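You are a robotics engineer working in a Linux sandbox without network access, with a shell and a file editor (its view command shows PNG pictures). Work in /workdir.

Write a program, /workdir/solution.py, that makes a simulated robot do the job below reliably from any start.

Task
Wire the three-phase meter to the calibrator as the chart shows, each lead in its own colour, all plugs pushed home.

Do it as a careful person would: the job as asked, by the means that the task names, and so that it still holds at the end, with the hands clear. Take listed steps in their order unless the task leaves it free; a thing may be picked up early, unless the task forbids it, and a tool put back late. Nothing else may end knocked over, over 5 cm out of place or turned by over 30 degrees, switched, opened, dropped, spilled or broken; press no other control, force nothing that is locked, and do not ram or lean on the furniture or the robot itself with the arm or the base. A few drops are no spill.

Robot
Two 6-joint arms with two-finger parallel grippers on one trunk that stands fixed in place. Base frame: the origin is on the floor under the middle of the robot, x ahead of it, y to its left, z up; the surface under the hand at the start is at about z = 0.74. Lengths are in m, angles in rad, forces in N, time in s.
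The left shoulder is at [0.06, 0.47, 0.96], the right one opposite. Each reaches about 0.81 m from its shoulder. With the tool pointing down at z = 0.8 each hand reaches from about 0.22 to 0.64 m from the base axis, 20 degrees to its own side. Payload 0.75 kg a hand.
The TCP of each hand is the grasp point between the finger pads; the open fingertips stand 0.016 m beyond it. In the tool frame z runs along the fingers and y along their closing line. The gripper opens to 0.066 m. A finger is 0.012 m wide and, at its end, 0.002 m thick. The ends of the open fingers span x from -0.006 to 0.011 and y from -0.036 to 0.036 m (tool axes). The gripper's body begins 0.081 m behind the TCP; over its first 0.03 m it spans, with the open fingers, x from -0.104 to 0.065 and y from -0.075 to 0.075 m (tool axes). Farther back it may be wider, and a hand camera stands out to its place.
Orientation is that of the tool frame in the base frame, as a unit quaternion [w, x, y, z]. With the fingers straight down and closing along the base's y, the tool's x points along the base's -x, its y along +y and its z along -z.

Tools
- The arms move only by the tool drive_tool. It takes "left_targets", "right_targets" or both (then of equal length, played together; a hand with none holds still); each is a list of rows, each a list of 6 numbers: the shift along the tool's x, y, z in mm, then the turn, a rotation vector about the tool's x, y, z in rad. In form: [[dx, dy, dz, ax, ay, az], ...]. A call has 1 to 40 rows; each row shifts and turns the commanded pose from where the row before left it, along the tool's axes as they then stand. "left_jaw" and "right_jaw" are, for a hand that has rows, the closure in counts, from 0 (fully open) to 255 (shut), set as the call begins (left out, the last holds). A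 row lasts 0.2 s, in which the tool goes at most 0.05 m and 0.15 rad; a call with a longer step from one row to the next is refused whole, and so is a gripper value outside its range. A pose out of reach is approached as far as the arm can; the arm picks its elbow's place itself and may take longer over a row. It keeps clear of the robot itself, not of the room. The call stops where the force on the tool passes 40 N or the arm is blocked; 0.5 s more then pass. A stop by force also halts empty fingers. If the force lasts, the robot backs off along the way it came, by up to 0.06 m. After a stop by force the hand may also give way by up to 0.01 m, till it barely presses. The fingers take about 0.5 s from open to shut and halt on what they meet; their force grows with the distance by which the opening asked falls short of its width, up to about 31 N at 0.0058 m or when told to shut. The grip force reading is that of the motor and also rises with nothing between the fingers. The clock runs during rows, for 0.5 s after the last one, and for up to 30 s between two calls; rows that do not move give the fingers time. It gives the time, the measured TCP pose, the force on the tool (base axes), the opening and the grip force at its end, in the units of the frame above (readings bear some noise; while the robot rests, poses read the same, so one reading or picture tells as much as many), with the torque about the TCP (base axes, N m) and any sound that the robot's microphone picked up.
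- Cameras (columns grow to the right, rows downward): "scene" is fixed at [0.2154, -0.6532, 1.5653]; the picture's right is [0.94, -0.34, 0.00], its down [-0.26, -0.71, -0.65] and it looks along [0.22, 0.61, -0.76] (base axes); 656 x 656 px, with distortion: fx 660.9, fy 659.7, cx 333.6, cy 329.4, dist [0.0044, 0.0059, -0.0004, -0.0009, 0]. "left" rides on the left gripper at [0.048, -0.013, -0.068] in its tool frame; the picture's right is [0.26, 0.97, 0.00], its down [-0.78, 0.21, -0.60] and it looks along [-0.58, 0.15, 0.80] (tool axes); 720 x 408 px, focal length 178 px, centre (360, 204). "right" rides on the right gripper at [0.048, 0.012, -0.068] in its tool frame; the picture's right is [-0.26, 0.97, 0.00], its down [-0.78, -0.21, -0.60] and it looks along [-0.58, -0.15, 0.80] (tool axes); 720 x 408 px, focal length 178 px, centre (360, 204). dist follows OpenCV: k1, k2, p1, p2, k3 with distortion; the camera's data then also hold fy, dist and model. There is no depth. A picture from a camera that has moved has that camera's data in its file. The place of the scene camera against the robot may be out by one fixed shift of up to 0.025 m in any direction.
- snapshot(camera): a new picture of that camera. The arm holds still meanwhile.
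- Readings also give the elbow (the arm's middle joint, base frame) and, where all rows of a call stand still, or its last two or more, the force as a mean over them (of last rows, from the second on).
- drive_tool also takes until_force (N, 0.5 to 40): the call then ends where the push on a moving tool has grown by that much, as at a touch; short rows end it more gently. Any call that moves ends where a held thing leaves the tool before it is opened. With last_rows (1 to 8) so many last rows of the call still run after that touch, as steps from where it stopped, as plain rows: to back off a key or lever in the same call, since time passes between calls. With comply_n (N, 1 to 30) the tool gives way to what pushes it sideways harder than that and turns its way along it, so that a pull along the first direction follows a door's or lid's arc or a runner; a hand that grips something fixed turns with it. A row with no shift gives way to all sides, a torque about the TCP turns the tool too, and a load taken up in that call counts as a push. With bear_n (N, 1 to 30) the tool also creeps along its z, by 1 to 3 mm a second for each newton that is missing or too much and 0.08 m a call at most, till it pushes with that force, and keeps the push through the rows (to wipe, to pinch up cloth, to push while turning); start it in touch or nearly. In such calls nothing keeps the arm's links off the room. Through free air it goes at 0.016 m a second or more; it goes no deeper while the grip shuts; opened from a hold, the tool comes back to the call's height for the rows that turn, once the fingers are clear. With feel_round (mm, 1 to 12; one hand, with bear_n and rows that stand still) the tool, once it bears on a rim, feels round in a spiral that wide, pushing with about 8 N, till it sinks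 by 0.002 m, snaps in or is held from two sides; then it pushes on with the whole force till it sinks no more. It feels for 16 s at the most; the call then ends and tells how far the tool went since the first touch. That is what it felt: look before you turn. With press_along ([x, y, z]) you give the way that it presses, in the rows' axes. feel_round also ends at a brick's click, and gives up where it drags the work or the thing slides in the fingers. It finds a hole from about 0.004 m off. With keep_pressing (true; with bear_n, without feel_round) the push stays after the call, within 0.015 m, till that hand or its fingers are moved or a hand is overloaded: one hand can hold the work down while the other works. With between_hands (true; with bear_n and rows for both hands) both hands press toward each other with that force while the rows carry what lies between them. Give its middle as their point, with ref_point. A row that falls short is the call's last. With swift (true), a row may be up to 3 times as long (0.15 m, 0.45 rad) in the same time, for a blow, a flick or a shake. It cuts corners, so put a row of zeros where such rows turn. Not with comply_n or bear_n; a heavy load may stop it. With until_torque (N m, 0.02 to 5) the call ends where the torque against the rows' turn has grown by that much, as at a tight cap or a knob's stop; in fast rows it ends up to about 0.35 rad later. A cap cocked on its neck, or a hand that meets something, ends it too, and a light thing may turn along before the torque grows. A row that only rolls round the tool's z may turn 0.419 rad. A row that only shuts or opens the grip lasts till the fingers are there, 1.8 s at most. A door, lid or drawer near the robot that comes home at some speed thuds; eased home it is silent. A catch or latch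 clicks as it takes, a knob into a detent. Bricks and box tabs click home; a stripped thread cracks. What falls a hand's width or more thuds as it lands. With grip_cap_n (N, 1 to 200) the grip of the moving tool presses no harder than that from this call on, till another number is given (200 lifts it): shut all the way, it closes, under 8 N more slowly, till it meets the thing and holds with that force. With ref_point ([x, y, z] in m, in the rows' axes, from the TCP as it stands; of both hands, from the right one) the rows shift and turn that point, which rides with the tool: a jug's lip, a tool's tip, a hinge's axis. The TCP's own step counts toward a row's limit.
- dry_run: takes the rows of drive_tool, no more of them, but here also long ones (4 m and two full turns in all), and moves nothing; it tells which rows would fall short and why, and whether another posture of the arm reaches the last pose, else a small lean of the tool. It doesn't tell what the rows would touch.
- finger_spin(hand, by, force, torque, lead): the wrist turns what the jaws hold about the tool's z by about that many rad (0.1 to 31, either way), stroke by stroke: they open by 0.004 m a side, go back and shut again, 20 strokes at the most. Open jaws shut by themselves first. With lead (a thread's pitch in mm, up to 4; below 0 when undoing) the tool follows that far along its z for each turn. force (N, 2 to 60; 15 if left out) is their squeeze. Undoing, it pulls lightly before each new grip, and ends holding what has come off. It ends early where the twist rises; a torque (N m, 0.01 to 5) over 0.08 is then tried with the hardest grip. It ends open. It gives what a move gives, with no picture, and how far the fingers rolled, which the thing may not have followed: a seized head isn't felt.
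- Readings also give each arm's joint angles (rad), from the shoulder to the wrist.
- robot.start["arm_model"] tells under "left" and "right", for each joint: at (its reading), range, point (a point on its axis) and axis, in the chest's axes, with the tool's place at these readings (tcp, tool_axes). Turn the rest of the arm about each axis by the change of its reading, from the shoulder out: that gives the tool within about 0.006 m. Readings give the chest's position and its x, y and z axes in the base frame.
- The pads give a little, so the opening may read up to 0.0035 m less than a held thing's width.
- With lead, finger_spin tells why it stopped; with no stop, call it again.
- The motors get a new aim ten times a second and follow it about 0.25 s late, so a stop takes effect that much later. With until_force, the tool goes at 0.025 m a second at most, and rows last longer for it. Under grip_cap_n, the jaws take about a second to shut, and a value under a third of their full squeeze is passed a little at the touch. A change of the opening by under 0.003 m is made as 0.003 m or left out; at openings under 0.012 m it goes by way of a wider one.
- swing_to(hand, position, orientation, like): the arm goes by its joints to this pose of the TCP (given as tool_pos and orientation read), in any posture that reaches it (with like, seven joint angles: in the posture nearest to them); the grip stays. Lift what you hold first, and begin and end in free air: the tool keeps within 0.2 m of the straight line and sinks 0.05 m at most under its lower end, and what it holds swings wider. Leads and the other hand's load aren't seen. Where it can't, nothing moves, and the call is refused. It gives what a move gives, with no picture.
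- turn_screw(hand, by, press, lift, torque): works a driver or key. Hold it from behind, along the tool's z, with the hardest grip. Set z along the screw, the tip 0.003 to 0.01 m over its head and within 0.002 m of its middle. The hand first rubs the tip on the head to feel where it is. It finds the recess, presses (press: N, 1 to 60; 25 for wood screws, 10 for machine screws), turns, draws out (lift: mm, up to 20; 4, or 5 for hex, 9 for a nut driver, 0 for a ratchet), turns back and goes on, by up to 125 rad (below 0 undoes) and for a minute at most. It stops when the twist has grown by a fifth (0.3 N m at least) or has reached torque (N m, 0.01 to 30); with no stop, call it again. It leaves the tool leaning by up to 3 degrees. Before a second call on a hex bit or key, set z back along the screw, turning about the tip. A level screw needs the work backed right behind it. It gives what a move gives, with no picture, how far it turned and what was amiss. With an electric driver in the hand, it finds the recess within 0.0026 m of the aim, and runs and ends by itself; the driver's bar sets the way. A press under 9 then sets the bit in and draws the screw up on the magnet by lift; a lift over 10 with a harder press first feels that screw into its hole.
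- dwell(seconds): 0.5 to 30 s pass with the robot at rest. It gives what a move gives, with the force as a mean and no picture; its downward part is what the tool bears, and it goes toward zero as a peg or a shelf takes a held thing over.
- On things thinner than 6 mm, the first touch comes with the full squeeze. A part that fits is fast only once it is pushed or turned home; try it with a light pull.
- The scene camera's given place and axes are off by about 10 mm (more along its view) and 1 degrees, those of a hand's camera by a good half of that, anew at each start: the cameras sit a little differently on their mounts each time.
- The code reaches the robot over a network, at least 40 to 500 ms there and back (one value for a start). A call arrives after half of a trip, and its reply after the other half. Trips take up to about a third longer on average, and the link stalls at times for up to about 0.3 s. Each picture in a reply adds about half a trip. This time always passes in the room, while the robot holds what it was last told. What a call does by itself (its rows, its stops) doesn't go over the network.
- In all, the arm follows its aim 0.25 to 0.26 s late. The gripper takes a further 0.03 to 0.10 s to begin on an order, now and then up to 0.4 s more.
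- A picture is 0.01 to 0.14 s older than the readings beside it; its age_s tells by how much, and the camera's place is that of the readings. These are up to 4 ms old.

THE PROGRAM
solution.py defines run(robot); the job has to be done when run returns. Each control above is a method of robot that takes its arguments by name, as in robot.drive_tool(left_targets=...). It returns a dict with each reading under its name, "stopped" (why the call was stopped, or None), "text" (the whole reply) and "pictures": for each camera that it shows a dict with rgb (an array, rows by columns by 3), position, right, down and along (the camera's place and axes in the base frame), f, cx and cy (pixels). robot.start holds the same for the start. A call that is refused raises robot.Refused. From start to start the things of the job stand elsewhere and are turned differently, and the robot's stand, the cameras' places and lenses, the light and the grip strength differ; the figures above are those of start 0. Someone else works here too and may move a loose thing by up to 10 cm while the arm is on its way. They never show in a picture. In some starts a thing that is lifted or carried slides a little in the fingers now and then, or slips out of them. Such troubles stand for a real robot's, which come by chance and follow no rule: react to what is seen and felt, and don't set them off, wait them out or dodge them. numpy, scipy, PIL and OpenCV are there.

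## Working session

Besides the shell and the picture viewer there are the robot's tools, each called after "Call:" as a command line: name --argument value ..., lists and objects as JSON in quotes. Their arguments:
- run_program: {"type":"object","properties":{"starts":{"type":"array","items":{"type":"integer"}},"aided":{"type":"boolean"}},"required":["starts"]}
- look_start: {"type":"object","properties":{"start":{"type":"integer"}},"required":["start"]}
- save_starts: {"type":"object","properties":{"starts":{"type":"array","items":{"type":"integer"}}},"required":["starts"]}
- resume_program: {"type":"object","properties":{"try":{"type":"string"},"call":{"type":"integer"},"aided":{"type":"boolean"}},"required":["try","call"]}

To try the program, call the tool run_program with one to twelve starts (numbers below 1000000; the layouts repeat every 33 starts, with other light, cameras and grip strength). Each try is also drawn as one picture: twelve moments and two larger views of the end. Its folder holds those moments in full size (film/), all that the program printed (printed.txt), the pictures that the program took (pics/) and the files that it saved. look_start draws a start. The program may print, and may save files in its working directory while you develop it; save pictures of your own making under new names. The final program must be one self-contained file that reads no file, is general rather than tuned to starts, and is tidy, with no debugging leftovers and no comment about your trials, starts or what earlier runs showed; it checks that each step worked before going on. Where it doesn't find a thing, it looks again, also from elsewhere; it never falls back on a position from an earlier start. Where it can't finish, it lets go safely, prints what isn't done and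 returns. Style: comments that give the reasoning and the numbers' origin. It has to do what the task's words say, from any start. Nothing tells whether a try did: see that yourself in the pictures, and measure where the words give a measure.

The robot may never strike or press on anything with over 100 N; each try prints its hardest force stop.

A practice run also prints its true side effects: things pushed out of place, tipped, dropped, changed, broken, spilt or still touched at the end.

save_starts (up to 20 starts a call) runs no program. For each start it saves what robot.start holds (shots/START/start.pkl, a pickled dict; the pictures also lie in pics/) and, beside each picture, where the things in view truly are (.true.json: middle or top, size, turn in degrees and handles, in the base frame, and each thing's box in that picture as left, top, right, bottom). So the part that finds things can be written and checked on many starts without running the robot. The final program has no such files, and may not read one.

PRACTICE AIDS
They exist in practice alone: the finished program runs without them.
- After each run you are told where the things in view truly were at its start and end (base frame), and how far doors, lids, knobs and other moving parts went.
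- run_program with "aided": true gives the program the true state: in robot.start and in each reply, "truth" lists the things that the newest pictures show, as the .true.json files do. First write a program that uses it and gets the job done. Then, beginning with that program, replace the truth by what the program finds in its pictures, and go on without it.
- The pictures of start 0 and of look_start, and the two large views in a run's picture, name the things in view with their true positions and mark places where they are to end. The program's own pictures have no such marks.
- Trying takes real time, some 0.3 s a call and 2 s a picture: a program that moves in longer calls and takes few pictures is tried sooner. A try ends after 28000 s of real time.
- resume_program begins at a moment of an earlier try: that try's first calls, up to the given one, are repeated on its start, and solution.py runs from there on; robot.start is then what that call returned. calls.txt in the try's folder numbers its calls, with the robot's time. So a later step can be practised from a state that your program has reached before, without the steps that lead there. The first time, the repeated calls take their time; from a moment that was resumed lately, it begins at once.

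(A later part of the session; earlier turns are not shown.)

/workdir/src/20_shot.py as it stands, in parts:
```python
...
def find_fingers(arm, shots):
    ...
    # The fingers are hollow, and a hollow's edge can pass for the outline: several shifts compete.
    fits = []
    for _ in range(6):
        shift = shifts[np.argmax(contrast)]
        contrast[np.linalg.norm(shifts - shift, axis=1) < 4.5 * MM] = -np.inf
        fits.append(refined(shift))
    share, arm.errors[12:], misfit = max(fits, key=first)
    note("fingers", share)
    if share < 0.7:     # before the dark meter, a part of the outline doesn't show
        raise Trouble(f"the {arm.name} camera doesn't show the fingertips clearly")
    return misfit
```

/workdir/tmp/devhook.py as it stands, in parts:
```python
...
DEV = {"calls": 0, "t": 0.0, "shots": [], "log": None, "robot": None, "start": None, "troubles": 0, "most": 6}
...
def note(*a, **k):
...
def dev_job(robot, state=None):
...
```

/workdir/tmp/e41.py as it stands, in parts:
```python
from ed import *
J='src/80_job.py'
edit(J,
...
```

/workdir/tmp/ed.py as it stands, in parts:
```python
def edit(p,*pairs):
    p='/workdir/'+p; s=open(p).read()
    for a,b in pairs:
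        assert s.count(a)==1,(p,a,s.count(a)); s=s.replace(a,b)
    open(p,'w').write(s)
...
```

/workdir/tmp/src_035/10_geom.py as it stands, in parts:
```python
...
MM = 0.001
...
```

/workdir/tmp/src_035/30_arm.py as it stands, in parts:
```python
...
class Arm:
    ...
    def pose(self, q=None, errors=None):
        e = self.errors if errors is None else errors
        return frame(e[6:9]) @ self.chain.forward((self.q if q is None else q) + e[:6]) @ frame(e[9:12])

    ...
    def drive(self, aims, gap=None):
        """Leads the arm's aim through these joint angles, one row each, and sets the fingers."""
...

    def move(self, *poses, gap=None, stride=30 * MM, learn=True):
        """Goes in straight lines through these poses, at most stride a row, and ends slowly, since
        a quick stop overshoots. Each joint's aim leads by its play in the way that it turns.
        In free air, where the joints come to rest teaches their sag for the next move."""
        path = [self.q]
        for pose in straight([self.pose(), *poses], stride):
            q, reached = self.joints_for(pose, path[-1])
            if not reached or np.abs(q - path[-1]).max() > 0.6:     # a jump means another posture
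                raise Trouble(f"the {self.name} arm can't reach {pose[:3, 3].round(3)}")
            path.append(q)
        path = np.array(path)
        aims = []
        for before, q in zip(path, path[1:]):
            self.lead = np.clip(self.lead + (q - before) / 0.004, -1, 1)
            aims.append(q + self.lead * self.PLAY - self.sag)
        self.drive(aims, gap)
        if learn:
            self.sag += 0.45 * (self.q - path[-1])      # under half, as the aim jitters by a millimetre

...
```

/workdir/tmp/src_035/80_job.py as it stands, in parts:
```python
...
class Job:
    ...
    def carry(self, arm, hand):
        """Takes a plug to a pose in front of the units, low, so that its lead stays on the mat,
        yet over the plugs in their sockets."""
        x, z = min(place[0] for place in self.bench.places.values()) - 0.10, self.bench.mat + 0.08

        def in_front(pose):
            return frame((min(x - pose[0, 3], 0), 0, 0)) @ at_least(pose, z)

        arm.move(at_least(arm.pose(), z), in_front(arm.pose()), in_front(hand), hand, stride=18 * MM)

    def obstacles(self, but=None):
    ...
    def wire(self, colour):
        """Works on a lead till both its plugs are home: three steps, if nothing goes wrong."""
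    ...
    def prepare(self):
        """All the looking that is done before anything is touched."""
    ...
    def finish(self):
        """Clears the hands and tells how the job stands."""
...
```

```bash
cd /workdir && python - <<'E'
import glob,re
import numpy as np
sh={0:0,1:.05,2:-.05,3:-.05,4:.05,5:.1,6:-.05,7:0,8:.05,9:.1,10:-.05,11:0,12:.1}
W={'red': (0, 1), 'yellow': (1, 3), 'blue': (2, 4), 'black': (3, 0), 'green': (4, 5), 'white': (5, 2)}
rows=[]; he=[]
for d in sorted(glob.glob('runs/02[789]*')+glob.glob('runs/03[03]*')):
    m=int(d.split('start')[1])%33; s=sh.get(m,-.05 if m%2 and m<24 else 0)
    laid=None
    for l in open(d+'/note.txt'):
        w=l.replace('<',' ').replace('>',' ').split()
        if len(w)<4: continue
        if w[2]=='calibrated': he.append([float(x) for x in l.split('[')[2].strip(']\n').split()][9:12])
        if w[2]=='step': colour,unit=w[3],int(w[4])
        if w[2]=='laid': laid=(colour,unit,float(w[4]),float(w[5]),float(w[10]))
        if w[2]=='close' and laid and colour==laid[0] and unit==laid[1]:
            oy=1000*(s+(.114-.032*W[colour][0] if unit==1 else -.096-.032*W[colour][1]))
            rows.append((s,colour,unit,d[5:],'laid %.0f %.0f yaw %.0f'%laid[2:],'taken',w[4],w[5],w[10],'other socket y %.0f'%oy,'dy %.0f'%(float(w[5])-oy))); laid=None
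for r in sorted(rows): print(*r)
print(np.abs(he).max(0), np.std(he,0))
E
```

```text
-0.05 black 0 029_start15 laid 379 29 yaw 75 taken 382.6 33.8 74.2 other socket y -146 dy 180
-0.05 black 0 030_start15 laid 427 56 yaw 38 taken 363.9 -24.6 123.3 other socket y -146 dy 121
-0.05 black 1 030_start15 laid 440 -138 yaw -45 taken 454.9 -343.4 -58.5 other socket y -32 dy -311
-0.05 blue 1 027_start2 laid 439 -40 yaw -30 taken 432.0 -48.1 -55.9 other socket y 0 dy -48
-0.05 blue 1 028_start6 laid 431 -30 yaw -25 taken 420.0 -36.5 -53.8 other socket y 0 dy -36
-0.05 blue 1 029_start10 laid 445 -38 yaw -24 taken 441.6 -42.5 -49.3 other socket y 0 dy -42
-0.05 blue 1 029_start1005 laid 437 -30 yaw -25 taken 432.2 -36.2 -43.5 other socket y 0 dy -36
-0.05 blue 1 029_start15 laid 436 -29 yaw -25 taken 429.7 -36.7 -49.6 other socket y 0 dy -37
-0.05 blue 1 029_start215 laid 435 -29 yaw -25 taken 427.7 -42.1 -53.4 other socket y 0 dy -42
-0.05 blue 1 030_start10 laid 446 -39 yaw -25 taken 443.0 -41.7 -33.4 other socket y 0 dy -42
-0.05 blue 1 030_start15 laid 438 -30 yaw -25 taken 434.9 -36.2 -41.1 other socket y 0 dy -36
-0.05 blue 1 033_start10 laid 443 -39 yaw -24 taken 440.0 -47.6 3.1 other socket y 0 dy -48
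-0.05 blue 1 033_start15 laid 436 -30 yaw -25 taken 433.4 -38.5 -49.6 other socket y 0 dy -38
-0.05 green 1 027_start2 laid 406 -90 yaw -30 taken 408.0 -102.0 -5.3 other socket y -64 dy -38
-0.05 green 1 028_start6 laid 398 -100 yaw -40 taken 398.6 -109.9 -16.7 other socket y -64 dy -46
-0.05 green 1 029_start10 laid 424 -79 yaw -40 taken 429.9 -92.4 12.2 other socket y -64 dy -28
-0.05 green 1 029_start1005 laid 418 -80 yaw -40 taken 419.3 -91.9 2.9 other socket y -64 dy -28
-0.05 green 1 029_start15 laid 406 -90 yaw -40 taken 407.3 -98.6 -9.1 other socket y -64 dy -35
-0.05 green 1 029_start215 laid 413 -91 yaw -40 taken 417.3 -102.7 -2.6 other socket y -64 dy -39
-0.05 green 1 030_start10 laid 423 -79 yaw -40 taken 427.7 -93.6 8.4 other socket y -64 dy -30
-0.05 green 1 030_start15 laid 406 -91 yaw -40 taken 404.6 -99.0 -10.8 other socket y -64 dy -35
-0.05 green 1 033_start10 laid 432 -60 yaw -40 taken 440.4 -74.1 24.0 other socket y -64 dy -10
-0.05 green 1 033_start15 laid 404 -91 yaw -40 taken 405.3 -102.6 -17.9 other socket y -64 dy -39
-0.05 red 1 027_start2 laid 358 -1 yaw -30 taken 366.4 -1.1 -29.4 other socket y 64 dy -65
-0.05 red 1 028_start6 laid 350 0 yaw -40 taken 357.5 -1.3 -30.2 other socket y 64 dy -65
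-0.05 red 1 029_start10 laid 354 -10 yaw -40 taken 362.7 -7.6 -36.7 other socket y 64 dy -72
-0.05 red 1 029_start1005 laid 348 -9 yaw -40 taken 352.7 -7.8 -38.9 other socket y 64 dy -72
-0.05 red 1 029_start15 laid 344 -10 yaw -40 taken 352.4 -10.5 -39.2 other socket y 64 dy -74
-0.05 red 1 029_start215 laid 344 -10 yaw -40 taken 351.9 -10.1 -37.8 other socket y 64 dy -74
-0.05 red 1 030_start10 laid 354 -10 yaw -40 taken 363.9 -9.0 -38.5 other socket y 64 dy -73
-0.05 red 1 030_start15 laid 347 -10 yaw -40 taken 354.9 -7.4 -36.2 other socket y 64 dy -71
-0.05 red 1 033_start10 laid 433 -52 yaw -40 taken 433.1 -49.8 -38.3 other socket y 64 dy -114
-0.05 red 1 033_start15 laid 349 -10 yaw -40 taken 358.9 -11.0 -34.7 other socket y 64 dy -75
-0.05 white 0 029_start15 laid 399 70 yaw 40 taken 396.8 74.5 62.5 other socket y -210 dy 284
-0.05 white 0 029_start15 laid 441 -138 yaw 40 taken 442.2 -145.7 9.2 other socket y -210 dy 64
0 blue 1 027_start7 laid 442 20 yaw 15 taken 451.4 13.5 5.6 other socket y 50 dy -36
0 blue 1 028_start11 laid 438 12 yaw 6 taken 445.9 4.0 -0.8 other socket y 50 dy -46
0 blue 1 029_start14 laid 444 10 yaw 5 taken 449.5 4.6 -1.6 other socket y 50 dy -45
0 blue 1 029_start73 laid 442 10 yaw 5 taken 447.2 3.8 -1.6 other socket y 50 dy -46
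0 green 1 027_start7 laid 421 -41 yaw -30 taken 424.3 -52.0 -8.3 other socket y -14 dy -38
0 green 1 028_start11 laid 405 -48 yaw -40 taken 406.5 -56.9 -17.2 other socket y -14 dy -43
0 green 1 029_start14 laid 413 -51 yaw -40 taken 414.2 -58.8 -19.1 other socket y -14 dy -45
0 green 1 029_start73 laid 430 -50 yaw -40 taken 432.1 -58.3 -8.2 other socket y -14 dy -44
0 red 1 027_start7 laid 361 49 yaw -0 taken 371.0 50.7 -14.6 other socket y 114 dy -63
0 red 1 028_start11 laid 348 40 yaw -10 taken 358.1 40.2 -26.0 other socket y 114 dy -74
0 red 1 029_start14 laid 445 10 yaw 5 taken 453.8 7.7 -24.2 other socket y 114 dy -106
0 red 1 029_start73 laid 350 41 yaw -10 taken 360.1 40.2 -25.5 other socket y 114 dy -74
0 yellow 0 027_start7 laid 411 -59 yaw -30 taken 418.8 -62.4 -0.3 other socket y -192 dy 130
0 yellow 0 028_start11 laid 385 20 yaw 40 taken 390.1 21.8 63.9 other socket y -192 dy 214
0 yellow 0 029_start14 laid 384 18 yaw 40 taken 386.2 20.9 65.9 other socket y -192 dy 213
0 yellow 0 029_start73 laid 382 21 yaw 40 taken 385.3 24.9 65.1 other socket y -192 dy 217
0.05 black 0 027_start4 laid 355 120 yaw 45 taken 348.8 108.7 104.5 other socket y -46 dy 155
0.05 black 0 028_start8 laid 346 110 yaw 90 taken 348.0 111.3 94.7 other socket y -46 dy 157
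0.05 black 0 029_start331 laid 343 129 yaw 90 taken 346.1 127.6 91.2 other socket y -46 dy 174
0.05 black 0 029_start34 laid 341 128 yaw 90 taken 342.6 126.7 92.7 other socket y -46 dy 173
0.05 black 0 030_start331 laid 344 130 yaw 90 taken 345.8 127.2 92.5 other socket y -46 dy 173
0.05 black 0 033_start34 laid 350 118 yaw 90 taken 349.7 117.2 90.8 other socket y -46 dy 163
0.05 blue 1 027_start4 laid 426 50 yaw 30 taken 435.8 52.0 1.8 other socket y 100 dy -48
0.05 blue 1 028_start8 laid 436 -29 yaw -25 taken 437.7 -25.6 -29.8 other socket y 100 dy -126
0.05 blue 1 029_start331 laid 432 -29 yaw -25 taken 425.8 -34.5 -58.2 other socket y 100 dy -134
0.05 blue 1 029_start34 laid 433 -29 yaw -25 taken 434.0 -26.3 -30.6 other socket y 100 dy -126
0.05 blue 1 030_start331 laid 433 -30 yaw -25 taken 433.2 -28.8 -34.0 other socket y 100 dy -129
0.05 blue 1 033_start34 laid 430 -29 yaw -25 taken 422.4 -34.5 -56.7 other socket y 100 dy -134
0.05 green 1 027_start4 laid 425 -42 yaw -30 taken 425.4 -44.6 -33.9 other socket y 36 dy -81
0.05 green 1 028_start8 laid 424 -30 yaw -25 taken 426.9 -35.8 -23.7 other socket y 36 dy -72
0.05 green 1 029_start331 laid 422 -32 yaw -25 taken 424.8 -35.2 -28.0 other socket y 36 dy -71
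0.05 green 1 029_start34 laid 422 -32 yaw -25 taken 425.0 -34.5 -25.6 other socket y 36 dy -70
0.05 green 1 030_start331 laid 420 -40 yaw -40 taken 420.8 -41.2 -31.2 other socket y 36 dy -77
0.05 green 1 033_start34 laid 411 -31 yaw -40 taken 413.1 -35.8 -29.2 other socket y 36 dy -72
0.05 red 1 029_start34 laid 432 -50 yaw -40 taken 431.5 -48.7 -45.2 other socket y 164 dy -213
0.05 red 1 030_start331 laid 433 -50 yaw -40 taken 426.5 -48.3 -46.1 other socket y 164 dy -212
0.05 yellow 0 027_start4 laid 415 1 yaw 15 taken 425.7 5.4 44.9 other socket y -142 dy 147
0.05 yellow 0 028_start8 laid 385 21 yaw 40 taken 387.6 26.1 61.3 other socket y -142 dy 168
0.05 yellow 0 029_start331 laid 400 30 yaw 40 taken 401.0 31.3 58.2 other socket y -142 dy 173
0.05 yellow 0 029_start34 laid 381 19 yaw 40 taken 382.8 22.6 65.8 other socket y -142 dy 165
0.05 yellow 0 030_start331 laid 380 20 yaw 40 taken 382.8 23.5 65.1 other socket y -142 dy 166
0.05 yellow 0 033_start34 laid 402 31 yaw 40 taken 403.6 36.0 57.5 other socket y -142 dy 178
0.1 black 0 027_start9 laid 342 140 yaw 45 taken 342.9 140.6 88.2 other socket y 4 dy 137
0.1 black 0 028_start12 laid 346 140 yaw 90 taken 351.2 142.9 95.2 other socket y 4 dy 139
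0.1 black 0 029_start108 laid 340 140 yaw 89 taken 345.4 142.0 96.3 other socket y 4 dy 138
0.1 black 0 029_start2022 laid 342 140 yaw 90 taken 345.9 142.7 94.2 other socket y 4 dy 139
0.1 black 0 029_start38 laid 350 139 yaw 90 taken 353.6 139.2 97.0 other socket y 4 dy 135
0.1 black 0 029_start467 laid 351 140 yaw 90 taken 352.3 141.0 97.5 other socket y 4 dy 137
0.1 black 0 030_start467 laid 349 141 yaw 90 taken 352.2 142.2 96.5 other socket y 4 dy 138
0.1 black 0 033_start108 laid 348 139 yaw 90 taken 351.4 141.9 94.4 other socket y 4 dy 138
0.1 blue 1 027_start9 laid 434 32 yaw 15 taken 438.0 25.4 -16.5 other socket y 150 dy -125
0.1 blue 1 028_start12 laid 438 32 yaw 20 taken 448.0 26.5 -10.2 other socket y 150 dy -124
0.1 blue 1 029_start108 laid 430 21 yaw 5 taken 433.0 14.3 -22.7 other socket y 150 dy -136
0.1 blue 1 029_start2022 laid 433 21 yaw 5 taken 434.3 14.1 -24.2 other socket y 150 dy -136
0.1 blue 1 029_start38 laid 442 32 yaw 20 taken 447.2 27.8 -11.0 other socket y 150 dy -122
0.1 blue 1 029_start467 laid 439 31 yaw 20 taken 444.1 22.3 -12.0 other socket y 150 dy -128
0.1 blue 1 030_start467 laid 440 33 yaw 20 taken 443.9 25.4 -8.5 other socket y 150 dy -125
0.1 blue 1 033_start108 laid 432 21 yaw 5 taken 439.0 19.7 -24.5 other socket y 150 dy -130
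0.1 green 1 027_start9 laid 430 10 yaw 0 taken 437.0 9.3 -26.1 other socket y 86 dy -77
0.1 green 1 028_start12 laid 423 22 yaw 5 taken 434.7 19.1 -15.3 other socket y 86 dy -67
0.1 green 1 029_start108 laid 420 20 yaw 5 taken 429.0 15.9 -19.3 other socket y 86 dy -70
0.1 green 1 029_start2022 laid 420 21 yaw 5 taken 429.8 15.7 -18.1 other socket y 86 dy -70
0.1 green 1 029_start38 laid 427 21 yaw 5 taken 436.2 17.4 -19.0 other socket y 86 dy -69
0.1 green 1 029_start467 laid 427 20 yaw 5 taken 439.4 16.1 -24.0 other socket y 86 dy -70
0.1 green 1 030_start467 laid 428 18 yaw 5 taken 438.1 13.1 -24.9 other socket y 86 dy -73
0.1 green 1 033_start108 laid 429 21 yaw 5 taken 439.6 18.0 -18.5 other socket y 86 dy -68
0.1 yellow 0 027_start9 laid 370 2 yaw 30 taken 376.2 9.2 58.0 other socket y -92 dy 101
0.1 yellow 0 028_start12 laid 404 31 yaw 40 taken 407.8 34.6 52.6 other socket y -92 dy 127
0.1 yellow 0 029_start108 laid 398 31 yaw 40 taken 401.6 33.7 51.6 other socket y -92 dy 126
0.1 yellow 0 029_start2022 laid 400 30 yaw 40 taken 401.4 34.6 50.8 other socket y -92 dy 127
0.1 yellow 0 029_start38 laid 388 20 yaw 40 taken 390.9 22.6 58.6 other socket y -92 dy 115
0.1 yellow 0 029_start467 laid 387 22 yaw 40 taken 391.5 25.5 58.8 other socket y -92 dy 118
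0.1 yellow 0 030_start467 laid 386 21 yaw 40 taken 391.5 23.9 58.2 other socket y -92 dy 116
0.1 yellow 0 033_start108 laid 399 31 yaw 40 taken 404.1 33.6 50.4 other socket y -92 dy 126
[1.17 1.31 2.49] [0.66221066 0.52834572 0.83151415]
```

```bash
cd /workdir/tmp && python - <<'E'
from ed import *
edit('src/30_arm.py',
('''    def move(self, *poses, gap=None, stride=30 * MM, learn=True):''','''    def move(self, *poses, gap=None, stride=30 * MM, learn=True, wary=False):'''),
('''        self.drive(aims, gap)
        if learn:''','''        rows = 2 if wary else len(aims)
        for k in range(0, len(aims), rows):
            self.drive(aims[k:k + rows], gap)
            if wary:
                q = path[min(k + rows, len(aims))]
                note("wary", self.pose(q), (self.pose(q) - self.pose(path[k]))[:3, 3] * 1000, (self.pose(q) - self.pose())[:3, 3] * 1000, self.force)
        if learn:'''))
edit('src/80_job.py',
('''in_front(arm.pose()), in_front(hand), hand, stride=18 * MM)''','''in_front(arm.pose()), in_front(hand), hand,
                 stride=18 * MM, wary=True)'''))
edit('src/20_shot.py',('if share < 0.7: ','if share < 0.75:'))
E
cat > run6.py <<'E'


def run(robot):
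    job = dev_job(robot)
    DEV["most"] = 0
    try:
        job.prepare()
        for colour in job.order[:2]:
            job.wire(colour)
        job.finish()
    except Exception:
        note(traceback.format_exc())
        print(traceback.format_exc()[-200:])
E
cd ..; ./build.sh tmp/devhook.py tmp/run6.py
```

```text
(no output)
```

Call:
run_program --starts '[1234]' --aided true

```text
start 1234: the program ran to its end; ended at 488 s after 248 calls; force stops 0; side effects: none; picture: runs/038_start1234/film.png
truly, at the start (base frame, m): red lead middle [0.434, 0.191, 0.751]; red plug middle [0.559, 0.205, 0.754], turned -90.0 degrees; red plug middle [0.559, 0.177, 0.754], turned -90.0 degrees; yellow lead middle [0.434, -0.375, 0.751]; yellow plug middle [0.559, -0.361, 0.754], turned -90.0 degrees; yellow plug middle [0.559, -0.389, 0.754], turned -90.0 degrees; blue lead middle [0.434, 0.247, 0.751]; blue plug middle [0.559, 0.261, 0.754], turned -90.0 degrees; blue plug middle [0.559, 0.233, 0.754], turned -90.0 degrees; black lead middle [0.434, -0.487, 0.751]; black plug middle [0.559, -0.473, 0.754], turned -90.0 degrees; black plug middle [0.559, -0.501, 0.754], turned -90.0 degrees; green lead middle [0.434, 0.135, 0.751]; green plug middle [0.559, 0.149, 0.754], turned -90.0 degrees; green plug middle [0.559, 0.121, 0.754], turned -90.0 degrees; white lead middle [0.434, -0.431, 0.751]
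truly, at the end (base frame, m): red lead middle [0.434, 0.191, 0.751]; red plug middle [0.56, 0.205, 0.754], turned -90.0 degrees; yellow lead middle [0.416, -0.1, 0.766]; yellow plug middle [0.514, 0.032, 0.784], turned -89.0 degrees; yellow plug middle [0.514, -0.241, 0.784], turned -90.0 degrees; blue lead middle [0.434, 0.247, 0.751]; black lead middle [0.434, -0.487, 0.751]; black plug middle [0.56, -0.473, 0.754], turned -90.0 degrees; black plug middle [0.56, -0.501, 0.754], turned -90.0 degrees; green lead middle [0.346, -0.048, 0.75]; green plug middle [0.495, -0.072, 0.755], turned -95.0 degrees; green plug middle [0.421, -0.101, 0.755], turned -99.0 degrees; white lead middle [0.434, -0.431, 0.751]; white plug middle [0.56, -0.417, 0.754], turned -90.0 degrees; white plug middle [0.56, -0.445, 0.754], turned -90.0 degrees; grey kit board middle [0.481, -0.12, 0.751], turned -90.0 degrees
the green plug isn't in its socket of the calibrator
~~^^^^^^^^^^^^^^^^^^^
  File "solution.py", line 1712, in attempt
    note("TROUBLE", trouble)
    ~~~~^^^^^^^^^^^^^^^^^^^^
  File "solution.py", line 1804, in note
    raise Enough
<run_path>.Enough
```

```bash
cd /workdir && ls src && wc -l src/* && ls runs | tail -30
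```

```text
10_geom.py
20_shot.py
30_arm.py
40_rings.py
50_chart.py
60_plugs.py
70_plan.py
80_job.py
90_run.py
  133 src/10_geom.py
  179 src/20_shot.py
  208 src/30_arm.py
  208 src/40_rings.py
   61 src/50_chart.py
  203 src/60_plugs.py
   99 src/70_plan.py
  672 src/80_job.py
    9 src/90_run.py
 1772 total
029_start73
030_start10
030_start15
030_start331
030_start467
031_start10
031_start15
031_start331
032_start15
032_start331
032_start34
033_start10
033_start108
033_start15
033_start34
034_start34
035_start101
035_start1234
035_start137
035_start232
035_start346
035_start4326
035_start436
035_start48
035_start580
035_start664
035_start789
035_start903
036_start137
038_start1234
```

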